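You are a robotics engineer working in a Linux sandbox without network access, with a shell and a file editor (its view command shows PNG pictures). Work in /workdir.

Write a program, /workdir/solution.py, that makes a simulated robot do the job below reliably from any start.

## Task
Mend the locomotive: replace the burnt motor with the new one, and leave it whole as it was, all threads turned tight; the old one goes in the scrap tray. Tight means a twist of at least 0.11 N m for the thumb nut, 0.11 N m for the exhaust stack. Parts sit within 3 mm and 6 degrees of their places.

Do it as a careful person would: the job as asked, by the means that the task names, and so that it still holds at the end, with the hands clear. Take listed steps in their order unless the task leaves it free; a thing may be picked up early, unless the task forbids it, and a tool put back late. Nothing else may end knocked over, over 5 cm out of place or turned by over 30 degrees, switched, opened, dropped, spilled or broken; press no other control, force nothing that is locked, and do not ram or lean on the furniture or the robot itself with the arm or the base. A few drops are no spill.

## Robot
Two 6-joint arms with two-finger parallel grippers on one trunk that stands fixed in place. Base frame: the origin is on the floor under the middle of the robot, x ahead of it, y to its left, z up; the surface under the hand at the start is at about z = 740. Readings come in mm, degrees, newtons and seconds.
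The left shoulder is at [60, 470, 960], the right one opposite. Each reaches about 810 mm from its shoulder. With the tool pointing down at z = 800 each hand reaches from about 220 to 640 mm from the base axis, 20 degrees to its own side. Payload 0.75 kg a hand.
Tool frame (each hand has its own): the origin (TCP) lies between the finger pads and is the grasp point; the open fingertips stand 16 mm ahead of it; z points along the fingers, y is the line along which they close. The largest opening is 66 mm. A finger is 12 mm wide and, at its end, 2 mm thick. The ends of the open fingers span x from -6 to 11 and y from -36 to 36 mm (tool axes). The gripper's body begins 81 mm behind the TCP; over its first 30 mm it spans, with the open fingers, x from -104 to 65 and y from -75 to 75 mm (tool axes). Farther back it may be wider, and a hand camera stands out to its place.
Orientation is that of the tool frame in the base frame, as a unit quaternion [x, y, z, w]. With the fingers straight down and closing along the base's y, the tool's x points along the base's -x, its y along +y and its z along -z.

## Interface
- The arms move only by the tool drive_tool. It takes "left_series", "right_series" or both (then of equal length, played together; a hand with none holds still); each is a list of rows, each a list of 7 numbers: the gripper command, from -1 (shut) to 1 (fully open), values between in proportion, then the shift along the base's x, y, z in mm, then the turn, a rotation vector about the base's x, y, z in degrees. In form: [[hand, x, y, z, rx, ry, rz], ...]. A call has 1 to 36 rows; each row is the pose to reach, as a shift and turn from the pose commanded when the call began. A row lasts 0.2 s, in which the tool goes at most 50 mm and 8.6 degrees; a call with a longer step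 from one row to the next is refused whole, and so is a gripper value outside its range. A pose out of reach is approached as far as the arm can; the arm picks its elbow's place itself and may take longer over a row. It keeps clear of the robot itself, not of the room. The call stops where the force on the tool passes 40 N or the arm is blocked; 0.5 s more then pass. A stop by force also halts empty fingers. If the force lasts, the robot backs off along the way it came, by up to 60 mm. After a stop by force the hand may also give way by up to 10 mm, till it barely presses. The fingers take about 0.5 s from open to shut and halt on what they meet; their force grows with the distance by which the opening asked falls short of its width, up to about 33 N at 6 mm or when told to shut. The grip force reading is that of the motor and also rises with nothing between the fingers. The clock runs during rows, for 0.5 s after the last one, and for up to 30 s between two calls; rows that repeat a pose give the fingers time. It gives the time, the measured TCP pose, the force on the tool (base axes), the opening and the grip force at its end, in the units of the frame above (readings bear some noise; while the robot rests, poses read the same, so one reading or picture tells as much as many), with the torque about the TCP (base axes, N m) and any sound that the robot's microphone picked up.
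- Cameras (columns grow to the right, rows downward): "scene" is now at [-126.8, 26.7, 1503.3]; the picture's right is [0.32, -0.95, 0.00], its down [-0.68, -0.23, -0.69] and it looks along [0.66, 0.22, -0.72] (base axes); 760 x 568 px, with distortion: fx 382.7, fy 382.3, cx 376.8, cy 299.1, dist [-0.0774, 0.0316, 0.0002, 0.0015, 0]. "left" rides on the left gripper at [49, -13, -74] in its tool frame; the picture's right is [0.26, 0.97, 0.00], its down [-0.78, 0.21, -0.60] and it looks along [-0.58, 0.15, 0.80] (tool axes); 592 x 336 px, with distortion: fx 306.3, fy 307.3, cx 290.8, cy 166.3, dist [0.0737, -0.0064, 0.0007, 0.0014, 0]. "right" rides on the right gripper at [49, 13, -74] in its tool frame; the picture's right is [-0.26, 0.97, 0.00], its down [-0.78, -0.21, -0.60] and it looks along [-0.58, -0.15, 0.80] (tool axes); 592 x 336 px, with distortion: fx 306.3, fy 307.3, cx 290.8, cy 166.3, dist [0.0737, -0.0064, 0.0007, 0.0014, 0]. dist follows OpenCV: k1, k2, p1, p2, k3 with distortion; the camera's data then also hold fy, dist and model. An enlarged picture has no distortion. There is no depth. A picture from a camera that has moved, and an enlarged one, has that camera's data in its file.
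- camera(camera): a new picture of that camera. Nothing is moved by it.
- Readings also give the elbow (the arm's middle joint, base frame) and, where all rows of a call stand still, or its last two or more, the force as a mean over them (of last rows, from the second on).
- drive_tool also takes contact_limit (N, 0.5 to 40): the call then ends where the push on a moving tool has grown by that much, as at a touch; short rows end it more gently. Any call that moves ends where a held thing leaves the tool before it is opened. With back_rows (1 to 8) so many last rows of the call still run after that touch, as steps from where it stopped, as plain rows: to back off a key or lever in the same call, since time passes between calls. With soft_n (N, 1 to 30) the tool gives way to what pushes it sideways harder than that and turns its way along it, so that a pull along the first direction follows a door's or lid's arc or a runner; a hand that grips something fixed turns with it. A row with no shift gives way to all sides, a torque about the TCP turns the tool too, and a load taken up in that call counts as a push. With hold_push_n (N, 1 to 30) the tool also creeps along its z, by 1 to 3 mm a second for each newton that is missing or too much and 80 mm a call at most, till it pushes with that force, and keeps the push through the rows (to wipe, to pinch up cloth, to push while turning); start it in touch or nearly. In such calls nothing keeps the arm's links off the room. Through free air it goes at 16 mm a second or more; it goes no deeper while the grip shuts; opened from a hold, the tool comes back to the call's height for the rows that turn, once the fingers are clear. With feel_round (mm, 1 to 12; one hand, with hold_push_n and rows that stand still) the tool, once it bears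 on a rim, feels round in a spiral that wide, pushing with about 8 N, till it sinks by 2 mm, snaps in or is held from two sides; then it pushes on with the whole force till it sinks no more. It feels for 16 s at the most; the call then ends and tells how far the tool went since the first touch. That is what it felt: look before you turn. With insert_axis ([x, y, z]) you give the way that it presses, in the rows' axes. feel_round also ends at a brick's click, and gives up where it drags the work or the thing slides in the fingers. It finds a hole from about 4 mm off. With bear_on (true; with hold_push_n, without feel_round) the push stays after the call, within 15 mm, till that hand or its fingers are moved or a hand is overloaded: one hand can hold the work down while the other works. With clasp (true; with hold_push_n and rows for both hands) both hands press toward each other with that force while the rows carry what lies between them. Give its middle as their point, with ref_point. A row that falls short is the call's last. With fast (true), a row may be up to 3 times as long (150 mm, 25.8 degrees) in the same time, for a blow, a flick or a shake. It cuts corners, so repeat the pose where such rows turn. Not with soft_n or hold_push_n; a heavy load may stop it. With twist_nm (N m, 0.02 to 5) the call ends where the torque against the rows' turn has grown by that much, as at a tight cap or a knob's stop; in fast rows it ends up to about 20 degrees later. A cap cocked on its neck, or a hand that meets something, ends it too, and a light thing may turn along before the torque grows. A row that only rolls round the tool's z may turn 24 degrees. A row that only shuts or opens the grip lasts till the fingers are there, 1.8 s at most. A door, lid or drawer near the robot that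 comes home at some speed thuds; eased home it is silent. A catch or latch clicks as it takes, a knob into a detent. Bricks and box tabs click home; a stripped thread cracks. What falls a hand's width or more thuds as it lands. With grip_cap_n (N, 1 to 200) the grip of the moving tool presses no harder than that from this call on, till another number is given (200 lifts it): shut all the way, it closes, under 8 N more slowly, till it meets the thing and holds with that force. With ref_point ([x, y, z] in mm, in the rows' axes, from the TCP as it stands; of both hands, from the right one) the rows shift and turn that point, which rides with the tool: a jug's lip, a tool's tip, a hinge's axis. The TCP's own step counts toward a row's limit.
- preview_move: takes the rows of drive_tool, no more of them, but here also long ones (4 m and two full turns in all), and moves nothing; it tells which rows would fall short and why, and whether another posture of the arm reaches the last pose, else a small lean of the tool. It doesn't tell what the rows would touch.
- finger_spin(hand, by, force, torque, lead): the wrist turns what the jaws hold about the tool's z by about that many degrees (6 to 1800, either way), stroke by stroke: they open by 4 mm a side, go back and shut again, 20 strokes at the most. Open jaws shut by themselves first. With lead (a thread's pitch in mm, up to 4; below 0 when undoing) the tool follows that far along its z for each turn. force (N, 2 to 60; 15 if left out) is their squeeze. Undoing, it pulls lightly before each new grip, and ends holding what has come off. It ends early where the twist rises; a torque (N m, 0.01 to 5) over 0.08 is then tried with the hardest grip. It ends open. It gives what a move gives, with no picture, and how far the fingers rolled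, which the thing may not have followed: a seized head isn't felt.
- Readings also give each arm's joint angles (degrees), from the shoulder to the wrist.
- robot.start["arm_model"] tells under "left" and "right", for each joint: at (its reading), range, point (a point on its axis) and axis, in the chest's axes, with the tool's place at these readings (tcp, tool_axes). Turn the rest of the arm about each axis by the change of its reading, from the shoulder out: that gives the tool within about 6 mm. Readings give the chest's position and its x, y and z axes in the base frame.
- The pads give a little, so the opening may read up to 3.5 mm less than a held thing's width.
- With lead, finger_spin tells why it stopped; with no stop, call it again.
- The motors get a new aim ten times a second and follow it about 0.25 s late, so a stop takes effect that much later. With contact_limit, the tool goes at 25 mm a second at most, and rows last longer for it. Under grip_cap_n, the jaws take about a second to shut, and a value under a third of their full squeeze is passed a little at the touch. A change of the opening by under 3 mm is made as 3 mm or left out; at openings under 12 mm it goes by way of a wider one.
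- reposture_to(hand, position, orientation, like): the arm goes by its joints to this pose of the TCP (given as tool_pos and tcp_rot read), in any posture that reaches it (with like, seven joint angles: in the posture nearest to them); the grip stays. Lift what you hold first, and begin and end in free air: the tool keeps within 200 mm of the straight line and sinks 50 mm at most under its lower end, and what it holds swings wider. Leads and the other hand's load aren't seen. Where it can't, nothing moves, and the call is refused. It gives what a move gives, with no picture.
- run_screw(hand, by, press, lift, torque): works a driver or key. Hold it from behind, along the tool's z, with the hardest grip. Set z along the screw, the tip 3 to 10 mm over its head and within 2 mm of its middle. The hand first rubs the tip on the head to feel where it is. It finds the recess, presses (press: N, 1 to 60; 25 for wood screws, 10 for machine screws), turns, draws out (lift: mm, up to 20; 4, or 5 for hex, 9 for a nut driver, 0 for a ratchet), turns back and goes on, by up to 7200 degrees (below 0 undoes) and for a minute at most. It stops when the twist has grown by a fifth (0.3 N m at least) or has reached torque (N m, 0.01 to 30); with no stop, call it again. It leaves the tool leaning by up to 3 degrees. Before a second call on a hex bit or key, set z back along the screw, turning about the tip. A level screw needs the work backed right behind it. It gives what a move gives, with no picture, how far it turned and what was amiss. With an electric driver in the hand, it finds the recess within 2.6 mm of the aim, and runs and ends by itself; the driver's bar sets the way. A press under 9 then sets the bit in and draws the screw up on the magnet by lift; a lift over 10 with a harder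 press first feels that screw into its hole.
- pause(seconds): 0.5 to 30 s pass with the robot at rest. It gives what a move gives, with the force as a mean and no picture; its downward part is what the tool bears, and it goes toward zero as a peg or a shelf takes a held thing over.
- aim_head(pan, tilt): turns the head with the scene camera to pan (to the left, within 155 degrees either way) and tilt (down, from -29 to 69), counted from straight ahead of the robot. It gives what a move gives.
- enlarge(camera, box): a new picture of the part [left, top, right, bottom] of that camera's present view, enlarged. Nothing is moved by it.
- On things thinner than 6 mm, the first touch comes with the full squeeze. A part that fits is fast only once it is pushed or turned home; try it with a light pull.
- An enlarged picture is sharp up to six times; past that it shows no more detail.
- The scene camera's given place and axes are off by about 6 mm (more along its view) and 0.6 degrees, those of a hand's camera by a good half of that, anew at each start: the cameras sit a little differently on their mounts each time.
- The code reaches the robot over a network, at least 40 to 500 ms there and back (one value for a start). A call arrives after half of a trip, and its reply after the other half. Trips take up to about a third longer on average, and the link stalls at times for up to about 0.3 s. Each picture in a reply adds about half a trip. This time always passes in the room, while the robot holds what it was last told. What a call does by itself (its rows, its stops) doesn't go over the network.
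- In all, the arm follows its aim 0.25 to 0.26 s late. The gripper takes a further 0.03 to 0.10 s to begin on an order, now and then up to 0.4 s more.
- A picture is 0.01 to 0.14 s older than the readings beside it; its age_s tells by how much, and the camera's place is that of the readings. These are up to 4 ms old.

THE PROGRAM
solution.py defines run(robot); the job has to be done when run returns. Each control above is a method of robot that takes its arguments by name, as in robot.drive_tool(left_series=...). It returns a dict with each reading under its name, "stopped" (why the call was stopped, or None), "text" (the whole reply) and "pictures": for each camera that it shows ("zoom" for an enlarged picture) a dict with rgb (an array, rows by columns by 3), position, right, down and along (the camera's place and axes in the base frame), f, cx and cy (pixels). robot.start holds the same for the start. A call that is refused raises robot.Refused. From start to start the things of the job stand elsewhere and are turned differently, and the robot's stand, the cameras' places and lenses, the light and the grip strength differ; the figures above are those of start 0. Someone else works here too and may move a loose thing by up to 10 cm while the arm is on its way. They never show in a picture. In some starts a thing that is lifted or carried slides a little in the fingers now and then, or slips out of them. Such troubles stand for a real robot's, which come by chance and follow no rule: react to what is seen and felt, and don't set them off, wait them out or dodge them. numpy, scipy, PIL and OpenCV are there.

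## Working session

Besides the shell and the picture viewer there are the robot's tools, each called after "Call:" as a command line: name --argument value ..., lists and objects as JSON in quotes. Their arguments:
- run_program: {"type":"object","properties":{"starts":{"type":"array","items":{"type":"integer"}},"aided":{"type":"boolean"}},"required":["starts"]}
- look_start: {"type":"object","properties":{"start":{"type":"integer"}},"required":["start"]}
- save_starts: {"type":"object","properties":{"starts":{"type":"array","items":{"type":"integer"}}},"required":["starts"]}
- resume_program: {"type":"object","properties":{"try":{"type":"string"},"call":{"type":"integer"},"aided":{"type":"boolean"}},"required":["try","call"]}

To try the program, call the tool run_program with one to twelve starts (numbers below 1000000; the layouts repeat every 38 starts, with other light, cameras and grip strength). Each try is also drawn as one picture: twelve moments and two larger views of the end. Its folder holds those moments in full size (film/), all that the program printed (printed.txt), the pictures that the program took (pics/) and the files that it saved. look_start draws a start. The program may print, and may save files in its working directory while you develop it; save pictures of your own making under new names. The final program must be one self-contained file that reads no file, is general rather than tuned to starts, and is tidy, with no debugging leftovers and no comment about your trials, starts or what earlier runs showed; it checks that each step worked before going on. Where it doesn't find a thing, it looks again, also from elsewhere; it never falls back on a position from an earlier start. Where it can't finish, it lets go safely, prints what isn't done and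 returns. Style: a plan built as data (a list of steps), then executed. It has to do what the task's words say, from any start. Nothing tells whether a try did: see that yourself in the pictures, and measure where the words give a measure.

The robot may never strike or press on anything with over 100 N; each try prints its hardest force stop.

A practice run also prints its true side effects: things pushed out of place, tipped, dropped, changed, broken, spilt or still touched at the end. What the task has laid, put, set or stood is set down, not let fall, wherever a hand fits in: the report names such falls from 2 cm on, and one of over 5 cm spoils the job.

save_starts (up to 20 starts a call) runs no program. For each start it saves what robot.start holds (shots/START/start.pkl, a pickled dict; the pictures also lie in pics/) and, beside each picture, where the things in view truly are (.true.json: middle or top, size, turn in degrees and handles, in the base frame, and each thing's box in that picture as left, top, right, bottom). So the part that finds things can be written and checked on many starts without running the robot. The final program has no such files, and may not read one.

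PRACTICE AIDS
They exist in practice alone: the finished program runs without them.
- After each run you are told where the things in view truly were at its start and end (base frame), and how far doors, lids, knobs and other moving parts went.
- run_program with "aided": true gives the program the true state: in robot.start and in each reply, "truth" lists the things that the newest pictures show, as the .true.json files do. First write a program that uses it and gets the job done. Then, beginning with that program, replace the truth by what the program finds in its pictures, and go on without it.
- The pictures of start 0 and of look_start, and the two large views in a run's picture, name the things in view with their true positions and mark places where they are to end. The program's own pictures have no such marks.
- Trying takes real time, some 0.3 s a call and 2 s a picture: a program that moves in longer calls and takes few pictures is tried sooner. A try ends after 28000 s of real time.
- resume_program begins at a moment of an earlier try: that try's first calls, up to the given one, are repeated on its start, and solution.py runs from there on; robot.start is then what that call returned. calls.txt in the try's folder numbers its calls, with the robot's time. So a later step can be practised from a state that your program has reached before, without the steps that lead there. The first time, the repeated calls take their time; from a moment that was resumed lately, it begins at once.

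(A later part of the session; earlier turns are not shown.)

```bash
cd /workdir && cat dev/vis.py dev/parts.py
```

```text
import math
import cv2
import numpy as np
from scipy.spatial import ConvexHull
from scipy.spatial.transform import Rotation


# ---------------------------------------------------------------- poses

def rot(vector):
    """Rotation matrix of a rotation vector in degrees."""
    return cv2.Rodrigues(np.radians(np.asarray(vector, float)))[0]


def rotvec(matrix):
    return np.degrees(Rotation.from_matrix(matrix[:3, :3]).as_rotvec())


def pose(position=(0, 0, 0), rotation=None):
    T = np.eye(4)
    T[:3, 3] = position
    if rotation is not None:
        T[:3, :3] = rotation
    return T


def inv(T):
    return pose(-T[:3, :3].T @ T[:3, 3], T[:3, :3].T)


def apply(T, points):
    return np.asarray(points, float) @ T[:3, :3].T + T[:3, 3]


def twist(x, pivot):
    """The motion that turns by x[3:] about the pivot and shifts by x[:3]."""
    R = rot(x[3:])
    return pose(pivot - R @ pivot + x[:3], R)


def offset(A, B):
    """Shift and turn that lead from pose A to pose B."""
    return np.r_[B[:3, 3] - A[:3, 3], rotvec(B[:3, :3] @ A[:3, :3].T)]


# ---------------------------------------------------------------- shapes

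def box(x, y, z):
    return np.array([(a, b, c) for a in x for b in y for c in z], float)


def drum(radius, z, at=(0, 0), sides=28):
    angles = np.arange(sides) * 2 * math.pi / sides
    radius = radius * (1 + 3.3 / sides ** 2)
    return np.array([(at[0] + radius * math.cos(a), at[1] + radius * math.sin(a), h) for h in z for a in angles])


class Shape:
    """A rigid thing made of convex solids, each given as (corners, colour). A solid without a colour only hides."""

    def __init__(self, solids):
        self.solids, corners, edges, normals = [], [], [], []
        self.middles = np.array([points.mean(0) for points, _ in solids])
        self.radii = np.array([np.linalg.norm(points - points.mean(0), axis=1).max() for points, _ in solids])
        count = 0
        for points, colour in solids:
            hull = ConvexHull(points)
            planes = hull.equations
            self.solids.append((planes[np.unique(planes.round(4) + 0.0, axis=0, return_index=True)[1]], colour))
            for a, face in enumerate(hull.simplices):
                for k, b in enumerate(hull.neighbors[a]):
                    if colour is not None and a < b and planes[a, :3] @ planes[b, :3] < 0.99999:
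                        edges.append(np.delete(face, k) + count)
                        normals.append((planes[a, :3], planes[b, :3]))
            corners.append(points)
            count += len(points)
        self.corners = np.vstack(corners)
        self.edges = np.array(edges, int).reshape(-1, 2)
        self.normals = np.array(normals).reshape(-1, 2, 3)
        self.sharp = (self.normals[:, 0] * self.normals[:, 1]).sum(1) < 0.85


def cast(bodies, eye, rays):
    """Distance, shaded colour (NaN where unknown) and body index of what each unit ray meets first."""
    depth = np.full(len(rays), np.inf)
    colours = np.full((len(rays), 3), np.nan)
    owner = np.full(len(rays), -1)
    for index, (shape, T) in enumerate(bodies):
        origin, local = apply(inv(T), eye), rays @ T[:3, :3]
        reach = shape.middles - origin
        span = (reach ** 2).sum(1) - shape.radii ** 2
        passing = reach @ local.T > np.where(span > 0, np.sqrt(np.abs(span)), -np.inf)[:, None]
        for k in np.flatnonzero(passing.any(1)):
            (planes, colour), near = shape.solids[k], np.flatnonzero(passing[k])
            slope = local[near] @ planes[:, :3].T
            slope[np.abs(slope) < 1e-9] = 1e-9
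            t = -(planes[:, :3] @ origin + planes[:, 3]) / slope
            entries = np.where(slope < 0, t, -np.inf)
            entry = entries.max(1)
            hit = (entry < np.where(slope > 0, t, np.inf).min(1)) & (entry > 0) & (entry < depth[near])
            near = near[hit]
            depth[near], owner[near] = entry[hit], index
            if colour is None:
                colours[near] = np.nan
            else:
                upward = planes[entries[hit].argmax(1), :3] @ T[2, :3]
                colours[near] = np.outer(0.65 + 0.35 * upward, colour)
    return depth, colours, owner


# ---------------------------------------------------------------- pictures

TONES = np.array([[1 / 3, 1 / 3, 1 / 3], [1.6, -1.6, 0], [0.8, 0.8, -1.6]], np.float32)


def tones(rgb):
    """Log brightness and two colour ratios: their steps at an edge do not depend on the light's strength or cast."""
    return np.log(np.asarray(rgb, np.float32) + 20) @ TONES.T


class View:
    """A picture with its lens and the camera's pose (x right, y down, z along the view)."""

    def __init__(self, picture):
        self.rgb = np.asarray(picture["rgb"])
        self.height, self.width = self.rgb.shape[:2]
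        self.f = picture["f"]
        self.K = np.array([[self.f, 0, picture["cx"]], [0, picture.get("fy", self.f), picture["cy"]], [0, 0, 1.0]])
        self.dist = np.array(picture.get("dist", np.zeros(5)), float)
        axes = np.array([picture["right"], picture["down"], picture["along"]], float).T
        self.pose = pose(picture["position"], Rotation.from_matrix(axes).as_matrix())
        self.smooth = cv2.GaussianBlur(self.rgb.astype(np.float32), (0, 0), 0.6)
        self.tones = tones(self.smooth)

    def project(self, points):
        local = apply(inv(self.pose), points)
        xy = local[..., :2] / np.maximum(local[..., 2:], 1e-6)
        x, y = np.clip(xy[..., 0], -1.8, 1.8), np.clip(xy[..., 1], -1.8, 1.8)
        k1, k2, p1, p2, k3 = self.dist
        r2 = x * x + y * y
        gain = 1 + r2 * (k1 + r2 * (k2 + r2 * k3))
        bent = np.stack([x * gain + 2 * p1 * x * y + p2 * (r2 + 2 * x * x),
                         y * gain + 2 * p2 * x * y + p1 * (r2 + 2 * y * y)], -1)
        return bent * self.K.diagonal()[:2] + self.K[:2, 2]

    def rays(self, pixels):
        xy = cv2.undistortPoints(np.asarray(pixels, float).reshape(-1, 1, 2), self.K, self.dist)[:, 0]
        rays = np.c_[xy, np.ones(len(xy))] @ self.pose[:3, :3].T
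        return rays / np.linalg.norm(rays, axis=1, keepdims=True)

    def on_level(self, pixels, z):
        """Where the rays of these pixels meet the level plane at height z."""
        eye, rays = self.pose[:3, 3], self.rays(pixels)
        return eye + rays * ((z - eye[2]) / rays[:, 2:])

    def inside(self, pixels, margin=0):
        return ((pixels >= margin) & (pixels <= np.array([self.width, self.height]) - 1 - margin)).all(-1)


def sample(image, pixels):
    pixels = pixels.astype(np.float32)
    return cv2.remap(image, pixels[..., 0], pixels[..., 1], cv2.INTER_LINEAR, borderMode=cv2.BORDER_REPLICATE)


# ---------------------------------------------------------------- fitting shapes to pictures

def outline(view, bodies, wanted, spacing=4.0):
    """Points on the visible edges of the wanted bodies, with their normals in the picture and the tone step to expect."""
    eye = view.pose[:3, 3]
    found = []
    for index in wanted:
        shape, T = bodies[index]
        ends = shape.corners[shape.edges]
        facing = np.einsum("ekc,ec->ek", shape.normals, apply(inv(T), eye) - ends[:, 0]) > 0
        shown = np.flatnonzero((facing[:, 0] != facing[:, 1]) | (facing.all(1) & shape.sharp))
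        if not len(shown):
            continue
        ends = apply(T, ends[shown])
        along = ends[:, 1] - ends[:, 0]
        length = np.linalg.norm(along, axis=1)
        closest = ends[:, 0] + along * np.clip(((eye - ends[:, 0]) * along).sum(1) / length ** 2, 0, 1)[:, None]
        steps = np.r_[0, np.cumsum(length * view.f / np.linalg.norm(closest - eye, axis=1) / spacing)]
        marks = np.arange(0.5, steps[-1])
        edge = np.searchsorted(steps, marks) - 1
        share = (marks - steps[edge]) / np.diff(steps)[edge]
        found.append(np.c_[ends[edge, 0] + along[edge] * share[:, None], along[edge] / length[edge, None],
                           np.full(len(edge), index), shown[edge], share])
    found = np.vstack(found) if found else np.zeros((0, 9))
    found = found[((found[:, :3] - eye) @ view.pose[:3, 2] > 15) & view.inside(view.project(found[:, :3]), 3)]
    if not len(found):
        return found[:, :3], found[:, :2], found[:, :3], found[:, 6:]
    points = found[:, :3]
    pixels = view.project(points)
    tangent = view.project(points + 0.2 * found[:, 3:6]) - pixels
    normal = tangent[:, ::-1] * (1, -1) / (np.linalg.norm(tangent, axis=1, keepdims=True) + 1e-9)
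    distance = np.linalg.norm(points - eye, axis=1)
    depth, colours, _ = cast(bodies, eye, np.vstack([(points - eye) / distance[:, None],
                                                     view.rays(pixels - 1.5 * normal), view.rays(pixels + 1.5 * normal)]))
    depth, colours = depth.reshape(3, -1), colours.reshape(3, -1, 3)
    step = tones(colours[2]) - tones(colours[1])
    keep = (depth[0] > distance - 0.15) & (np.linalg.norm(np.nan_to_num(step), axis=1) > 0.15)
    return points[keep], normal[keep], step[keep], found[keep, 6:]


def search_edges(view, pixels, normal, step, reach):
    """For each point: how far along its normal the picture shows the expected step, and how well it does (0 to 1)."""
    shifts = np.arange(-reach - 2, reach + 2.1, 0.5)
    line = pixels[:, None] + normal[:, None] * shifts[:, None]
    profile = sample(view.tones, line)
    change = profile[:, 4:] - profile[:, :-4]
    size = np.linalg.norm(step, axis=1, keepdims=True)
    agreement = np.einsum("nsc,nc->ns", change, step / size)
    quality = np.tanh(np.maximum(agreement, 0) / (0.08 + 0.25 * size)) * np.clip(agreement / (np.linalg.norm(change, axis=2) + 1e-6), 0, 1)
    peak = (agreement[:, 2:-2] >= agreement[:, 1:-3]) & (agreement[:, 2:-2] >= agreement[:, 3:-1])
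    rating = quality[:, 2:-2] * peak * np.exp(-0.5 * (shifts[4:-4] / (0.8 * reach)) ** 2)
    best = rating.argmax(1) + 2
    rows = np.arange(len(best))[:, None]
    plain = sample(view.smooth, line)
    slope = (plain[:, 3:-1] - plain[:, 1:-3])[rows, best[:, None] + np.arange(-2, 3)]
    weight = np.maximum(np.einsum("nsc,nc->ns", slope, slope[:, 2]), 0)
    weight = (weight - 0.8 * weight.min(1, keepdims=True)) + 1e-6
    fine = weight @ np.arange(-1, 1.1, 0.5) / weight.sum(1)
    return shifts[best + 2] + 1.2 * fine, quality[rows[:, 0], best] * (rating.max(1) > 0.1)


def jacobian(view, points, normal, pivot):
    base = view.project(points)
    return np.stack([((view.project(apply(twist(0.02 * unit, pivot), points)) - base) * normal).sum(1) / 0.02
                     for unit in np.eye(6)], 1)


def coarse_guesses(view, points, normal, step, reach, turns, count):
    """The best few shifts and turns of the outline in the picture, as displacements of its points."""
    blur = max(1.2, reach / 14)
    stride = max(1, round(blur * 0.8))
    pixels = view.project(points)
    middle = pixels.mean(0)
    span = np.linalg.norm(pixels - middle, axis=1).max() + reach + 3 * blur
    low, high = (np.clip(middle + side * span, 0, (view.width, view.height)).astype(int) for side in (-1, 1))
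    soft = cv2.GaussianBlur(view.tones[low[1]:high[1], low[0]:high[0]], (0, 0), blur)
    gy, gx = np.gradient(soft * 2.5 * blur, axis=(0, 1))
    pad = int(reach) + 2
    field = np.pad(np.concatenate([gx, gy], 2), ((pad, pad), (pad, pad), (0, 0)))
    grid = np.arange(-(int(reach) // stride), int(reach) // stride + 1) * stride
    pick = np.unique(np.linspace(0, len(points) - 1, 260).astype(int))
    size = np.linalg.norm(step[pick], axis=1)
    probe = (normal[pick, :, None] * (step[pick] / size[:, None])[:, None]).reshape(-1, 6).astype(np.float32)
    guesses = []
    for turn in turns:
        turned = middle + (pixels - middle) @ rot((0, 0, turn))[:2, :2].T
        at = np.clip(turned[pick].round().astype(int), low, high - 1) - low + pad
        patches = field[at[:, 1, None, None] + grid[:, None], at[:, 0, None, None] + grid]
        response = np.einsum("nyxc,nc->nyx", patches, probe) / (0.08 + 0.4 * size[:, None, None])
        score = np.tanh(response).clip(-0.3).mean(0).astype(np.float32)
        for y, x in np.argwhere(score == cv2.dilate(score, np.ones((5, 5)))):
            guesses.append((score[y, x], turned + (grid[x], grid[y]) - pixels))
    guesses.sort(key=lambda guess: -guess[0])
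    chosen = []
    for _, shift in guesses[:60]:
        if all(np.abs(shift - other).max() > 3 * blur for other in chosen):
            chosen.append(shift)
    return chosen[:count]


class Fit:
    """The motion that lays some bodies on their edges in a picture; `score` is the share of the outline that was found."""

    def __init__(self, x, pivot, score=0.0, count=0, info=None):
        self.x, self.pivot, self.motion, self.score, self.count = x, pivot, twist(x, pivot), score, count
        self.info = np.zeros((6, 6)) if info is None else info

    def doubt(self, view):
        """The covariance of a small thing's shift and turn: its distance from the camera is the least sure."""
        ray = 0.015 * np.r_[self.pivot - view.pose[:3, 3], 0, 0, 0]
        return np.linalg.inv(self.info + 0.05 * np.eye(6)) + 0.04 * np.eye(6) + np.outer(ray, ray)


def refine(view, bodies, moving, pivot, sigma, x, reaches):
    """Gauss-Newton on the edge distances, from the motion x, with a prior of the given spread around no motion."""
    prior = np.diag(1 / np.square(sigma))
    for reach in reaches:
        motion = twist(x, pivot)
        moved = [(shape, motion @ T if i in moving else T) for i, (shape, T) in enumerate(bodies)]
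        points, normal, step, _ = outline(view, moved, moving)
        if len(points) < 8:
            return Fit(x, pivot)
        for _ in range(2):
            pixels = view.project(points)
            gap, quality = search_edges(view, pixels, normal, step, reach)
            J = jacobian(view, points, normal, pivot + x[:3])
            dx = np.zeros(6)
            for scale in (reach, reach / 2, reach / 4, reach / 4):
                weight = quality / (1 + ((gap - J @ dx) / scale) ** 2) ** 2
                info = (J.T * weight) @ J / (1.0 + 0.4 * reach) ** 2
                dx = np.linalg.solve(info + prior, (J.T * weight) @ gap / (1.0 + 0.4 * reach) ** 2 - prior @ x)
            points = apply(twist(dx, pivot + x[:3]), points)
            x = np.r_[x[:3] + dx[:3], rotvec(rot(dx[3:]) @ rot(x[3:]))]
    support = quality * np.exp(-0.5 * ((gap - J @ dx) / 0.8) ** 2)
    return Fit(x, pivot, support.mean(), len(points), info)


def fit(view, bodies, moving, pivot, sigma, reach=0, turns=(0,), tries=3):
    """Move the given bodies together till they match the picture; with a reach (pixels), first search that far."""
    sigma, pivot = np.asarray(sigma, float), np.asarray(pivot, float)
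    starts = [np.zeros(6)]
    points, normal, step, _ = outline(view, bodies, moving)
    if reach and len(points) >= 8:
        J = np.vstack([jacobian(view, points, np.tile(axis, (len(points), 1)), pivot) for axis in np.eye(2)])
        starts = [np.linalg.solve(J.T @ J / len(points) + np.diag(4 / sigma ** 2), J.T @ shift.T.ravel() / len(points))
                  for shift in coarse_guesses(view, points, normal, step, reach, turns, tries)]
    fits = [refine(view, bodies, moving, pivot, sigma, x, (8, 4) if reach > 15 else (4,)) for x in starts]
    best = max(fits, key=lambda f: f.score * f.count ** 0.25 * math.exp(-0.004 * np.sum((f.x / sigma) ** 2)))
    return refine(view, bodies, moving, pivot, sigma, best.x, (3, 2))
from vis import *
from dataclasses import dataclass


# ---------------------------------------------------------------- the things
# Work frame: the origin lies on the floor under the middle of the chassis, y points to the cab's end, z up.
# A loose part has its own frame, with the origin in the middle of its foot.

TABLE_TOP, BOARD_TOP, DECK_TOP, TRAY_FLOOR = 740.0, 752.0, 794.0, 4.0
OVER_BOARD = BOARD_TOP + 22         # a part that is higher does not rest on the board
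BOARD_X, BOARD_Y = (-190.0, 120.0), (-380.0, 380.0)
GREY, WOOD, BEECH, SLEEPER = (135, 132, 130), (170, 130, 90), (175, 135, 85), (70, 52, 45)
BRASS, DULL_BRASS, STEEL, LEAD = (215, 170, 60), (130, 95, 26), (160, 155, 150), (150, 150, 165)
BLACK, SLATE, RED, GREEN, WHITE = (45, 43, 45), (85, 84, 90), (160, 50, 45), (55, 105, 60), (200, 192, 188)
TOP_COLOURS = [WOOD, SLATE, LEAD, GREEN]        # of the tops that a part may come to lie on, the board's aside
TOP_LEVELS = [BOARD_TOP, TABLE_TOP, DECK_TOP, 803.3, 834.0, 856.0]


def around(half, middle=0.0):
    return middle - half, middle + half


def board_solids():
    solids = [(box(around(1000), around(1000), (700, TABLE_TOP)), WOOD), (box(BOARD_X, BOARD_Y, (TABLE_TOP, BOARD_TOP)), GREY),
              (box(around(20.1, 25), around(20.1, 190.4), (BOARD_TOP, 770)), BEECH), (drum(4.7, (769, 770.05), (25, 190.4), 12), SLEEPER)]
    solids += [(box(around(35.9), around(5.1, 29.1 * k), (BOARD_TOP, 755.2)), SLEEPER) for k in range(-4, 5)]
    for s in (-1, 1):
        solids += [(box(around(2, 17.5 * s), around(125.3), (755.2, 760)), BRASS),
                   (box(around(39.6), around(1.4, 109.5 * s), (BOARD_TOP, 771)), BEECH)]
        solids += [(box(around(8, 37.9 * t), around(8.9, 72.8 * s), (BOARD_TOP, 779.2)), BEECH) for t in (-1, 1)]
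    return solids


def chassis_solids():
    solids = [(box(around(42.25), around(104.2), (792, DECK_TOP)), SLATE), (box(around(38.9), around(104.2), (782.3, 792)), BLACK),
              (box(around(27), around(104.2), (766, 782.3)), BLACK),
              (np.vstack([box(around(36.7), around(22.6, 72.2), [DECK_TOP]), box(around(34.3), around(20.2, 72.2), [803.3])]), WOOD),
              (drum(5.4, (793, 794.05), (0, -14), 14), (15, 15, 15)),
              (drum(2.8, (DECK_TOP, 852.7), (0, -86.1), 12), DULL_BRASS), (drum(2, (852.7, 866.5), (0, -86.1), 10), STEEL)]
    for s in (-1, 1):
        solids += [(box(around(41.7), (104.2 * s, 107.4 * s), (766.8, DECK_TOP)), RED),
                   (box(around(11.8), (107.4 * s, 114.2 * s), (781.5, 790.7)), BLACK),
                   (box(around(38.8), around(6.3, 35.5 * s), (778.9, 788)), BRASS),
                   (box(around(8), around(1.4, 68 * s - 28.3), (DECK_TOP, 798.3)), BLACK),
                   (drum(4, (DECK_TOP, 824), (0, 32 * s - 14), 12), DULL_BRASS), (drum(2, (824, 844), (0, 32 * s - 14), 10), STEEL)]
        solids += [(box(around(1.4, 22 * s), around(8, y), (DECK_TOP, 798.3)), BLACK) for y in (22.1, -82.3)]
    inner, outer = (drum(radius, (DECK_TOP, 800.3), (0, -14), 16).reshape(2, 16, 3) for radius in (12.3, 15.45))
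    return solids + [(np.vstack([ring[:, [k - 1, k]].reshape(-1, 3) for ring in (inner, outer)]), (225, 218, 205)) for k in range(16)]


def cab_solids():
    arch = [(41.3 * t, 104.2 - 8.1 * t * t) for t in np.linspace(-1, 1, 11)] + [(-41.3, 94.1), (41.3, 94.1)]
    solids = [(box(around(39.2), around(25.05), (0, 95)), GREEN), (np.array([(x, y, z) for y in around(27.15) for x, z in arch]), WHITE),
              (box(around(27.9), (-35.9, -25.05), (62.2, 65.1)), GREEN), (box(around(39.6), around(10.1), (29.5, 42.7)), (200, 110, 70)),
              (box(around(39.5), around(18.3), (57.6, 87.3)), BRASS), (box(around(39.7), around(16.45), (59.45, 85.45)), BLACK)]
    for s in (-1, 1):
        solids += [(box(around(12.3, 18.1 * s), around(25.35), (69.5, 89.4)), BRASS),
                   (box(around(10.45, 18.1 * s), around(25.55), (71.35, 87.55)), BLACK)]
    return solids


def bonnet_solids():
    solids = [(box(around(26.1), around(72.1), (0, 62)), GREEN), (box(around(20.1), (-72.9, -72.1), (7.8, 54.4)), (110, 80, 35)),
              (drum(3.2, (61, 62.05), (0, -58), 12), (15, 20, 15))]
    return solids + [(box(around(27.1), around(1.25, y), (19.6, 26.6)), BRASS) for y in (28.3, -15.9, -60.1)]


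def motor_solids(can, cap):
    return [(drum(12.05, (15, 40.3)), can), (drum(12.05, (40.3, 45)), cap), (drum(3.8, (0, 15), sides=12), DULL_BRASS)]


def tray_solids():
    corners = [drum(radius, [z], (x, y), 12) for radius, z in ((4.5, 0), (6.3, 2.5), (7, 22)) for x in (-38, 38) for y in (-48, 48)]
    return [(np.vstack(corners), (150, 50, 45))]


def finger_solids(s):
    tip = [(9.4, -0.1, 16.2), (9.4, 1.6, 16.2), (-0.5, -0.1, 15.7), (-0.5, 1.6, 15.7),
           (15.2, 4.55, -30), (18.6, 21.9, -30), (-16.8, 4.4, -30), (-16.8, 21.9, -30)]
    root = [(15.2, 4, -30.1), (19, 23, -30.1), (-17, 4, -30.1), (-17, 23, -30.1), (-32, 7.5, -70), (-32, 45, -70), (26, 5, -70), (26, 45, -70)]
    knuckle = drum(12, (4, 46), (15, -46), 12)[:, [0, 2, 1]]
    return [(np.array(corners) * (1, s, 1), colour) for corners, colour in ((tip, (35, 32, 30)), (root, None), (knuckle, None))]


BOARD, CHASSIS = Shape(board_solids()), Shape(chassis_solids())
FINGERS = {s: Shape(finger_solids(s)) for s in (-1, 1)}
BACKDROP = Shape([(box(around(900), around(900), (400, 410)), (400, 400, 400))])
ROUND = tuple(range(0, 360, 30))


@dataclass
class Part:
    shape: Shape
    colour: tuple               # a colour that tells it from the board ...
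    mark: tuple                 # ... and the middle of what has it
    likeness: tuple = (0,)      # turns about its upright axis that leave it alike
    place: tuple = None         # its foot on the chassis
    hold: float = 0.0           # the height at which the pads take it ...
    spins: tuple = (0,)         # ... with the tool turned by one of these
    width: float = 0.0          # between the pads
    opening: float = 0.0        # of the fingers that come and go
    entry: float = 0.0          # how far over its place it meets its guides ...
    key: tuple = (0, 0, 0)      # ... with this point
    lift: float = 0.0           # how far over its place it is clear of the rest
    thread: float = 0.0         # degrees for which its thread surely holds
    berth: tuple = (0, 0, 0)    # how far aside it comes down, till it is near its guides
    tumbles: tuple = ()         # the tilts, about its y, at which it can rest after a fall

    @property
    def bounds(self):
        return np.array([self.shape.corners.min(0), self.shape.corners.max(0)])


def nut(y):
    shape = Shape([(drum(10, (4, 12)), (150, 115, 40)), (drum(5.5, (0, 4), sides=14), DULL_BRASS), (drum(2.3, (11, 12.05), sides=12), (70, 45, 12))])
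    return Part(shape, (190, 145, 40), (0, 0, 9), ROUND, (0, y, 834), 11, (0,), 20, 34, 12, lift=32, thread=2130, tumbles=(42, 90, 180))


def motor(can, cap, colour, mark):
    return Part(Shape(motor_solids(can, cap)), colour, mark, ROUND, (0, -14, 779), 33, (0,), 24, 40, 15, lift=45, tumbles=(90, 180))


PARTS = {
    "cab": Part(Shape(cab_solids()), GREEN, (0, 0, 45), (0,), (0, 72.3, DECK_TOP), 82, (0, 180), 52, 66, 10, lift=78, berth=(0, 5, 0),
                tumbles=(89, -89)),
    "stack": Part(Shape([(drum(7.9, (0, 30)), (30, 30, 30)), (drum(9.55, (30, 33)), (150, 115, 40)), (drum(6.8, (32, 33.1)), BLACK)]),
                  (45, 42, 38), (0, 0, 17), ROUND, (0, -86.1, 856), 13, (0,), 16, 42, 12, lift=32, thread=1650, tumbles=(87, 180)),
    "bonnet": Part(Shape(bonnet_solids()), GREEN, (0, 0, 40), (0,), (0, -28.1, DECK_TOP), 42, (90, -90), 52, 66, 14, (0, -15, 25), 90),
    "rear nut": nut(18),
    "front nut": nut(-46),
    "ballast": Part(Shape([(box(around(14.9), around(42), (0, 10)), LEAD)] + [(drum(3.1, (9, 10.05), (0, y), 12), BLACK) for y in (-32, 32)]),
                    (120, 120, 138), (0, 0, 8), (0,), (0, -14, 824), 9, (90, -90), 30, 46, 22, lift=42),
    "burnt motor": motor((75, 50, 32), (75, 70, 72), (65, 50, 42), (0, 0, 32)),
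    "new motor": motor((165, 160, 158), (200, 70, 60), (190, 62, 55), (0, 0, 43)),
    "tray": Part(Shape(tray_solids()), (150, 50, 45), (0, 0, 14), (0, 180)),
}

# Boxes (low corner, high corner) that the gripper keeps out of: table, board, what is fixed on it and what may stand round it.
BLOCK_BOX, CHASSIS_BOX = np.array([[(5, 170, 740), (45, 211, 770)], [(-46, -126, 740), (46, 126, DECK_TOP)]], float)
FIXED_BOXES = np.array([[(-1000, -1000, 700), (1000, 1000, TABLE_TOP)], np.transpose([BOARD_X, BOARD_Y, (TABLE_TOP, BOARD_TOP)]),
                        BLOCK_BOX, CHASSIS_BOX, [(-37, 49, 740), (37, 95, 804)],
                        [(-4, 14, 740), (4, 22, 846)], [(-4, -50, 740), (4, -42, 846)], [(-3, -89, 740), (3, -83, 868)],
                        [(185, -1000, 740), (1000, 1000, 1010)], [(-1000, 490, 740), (1000, 1000, 880)],
                        [(-1000, -1000, 740), (1000, -490, 880)]], float)
TRUNK = np.array([(-1000, -1000, 740), (200, 1000, 842)], float)         # in the base frame
```

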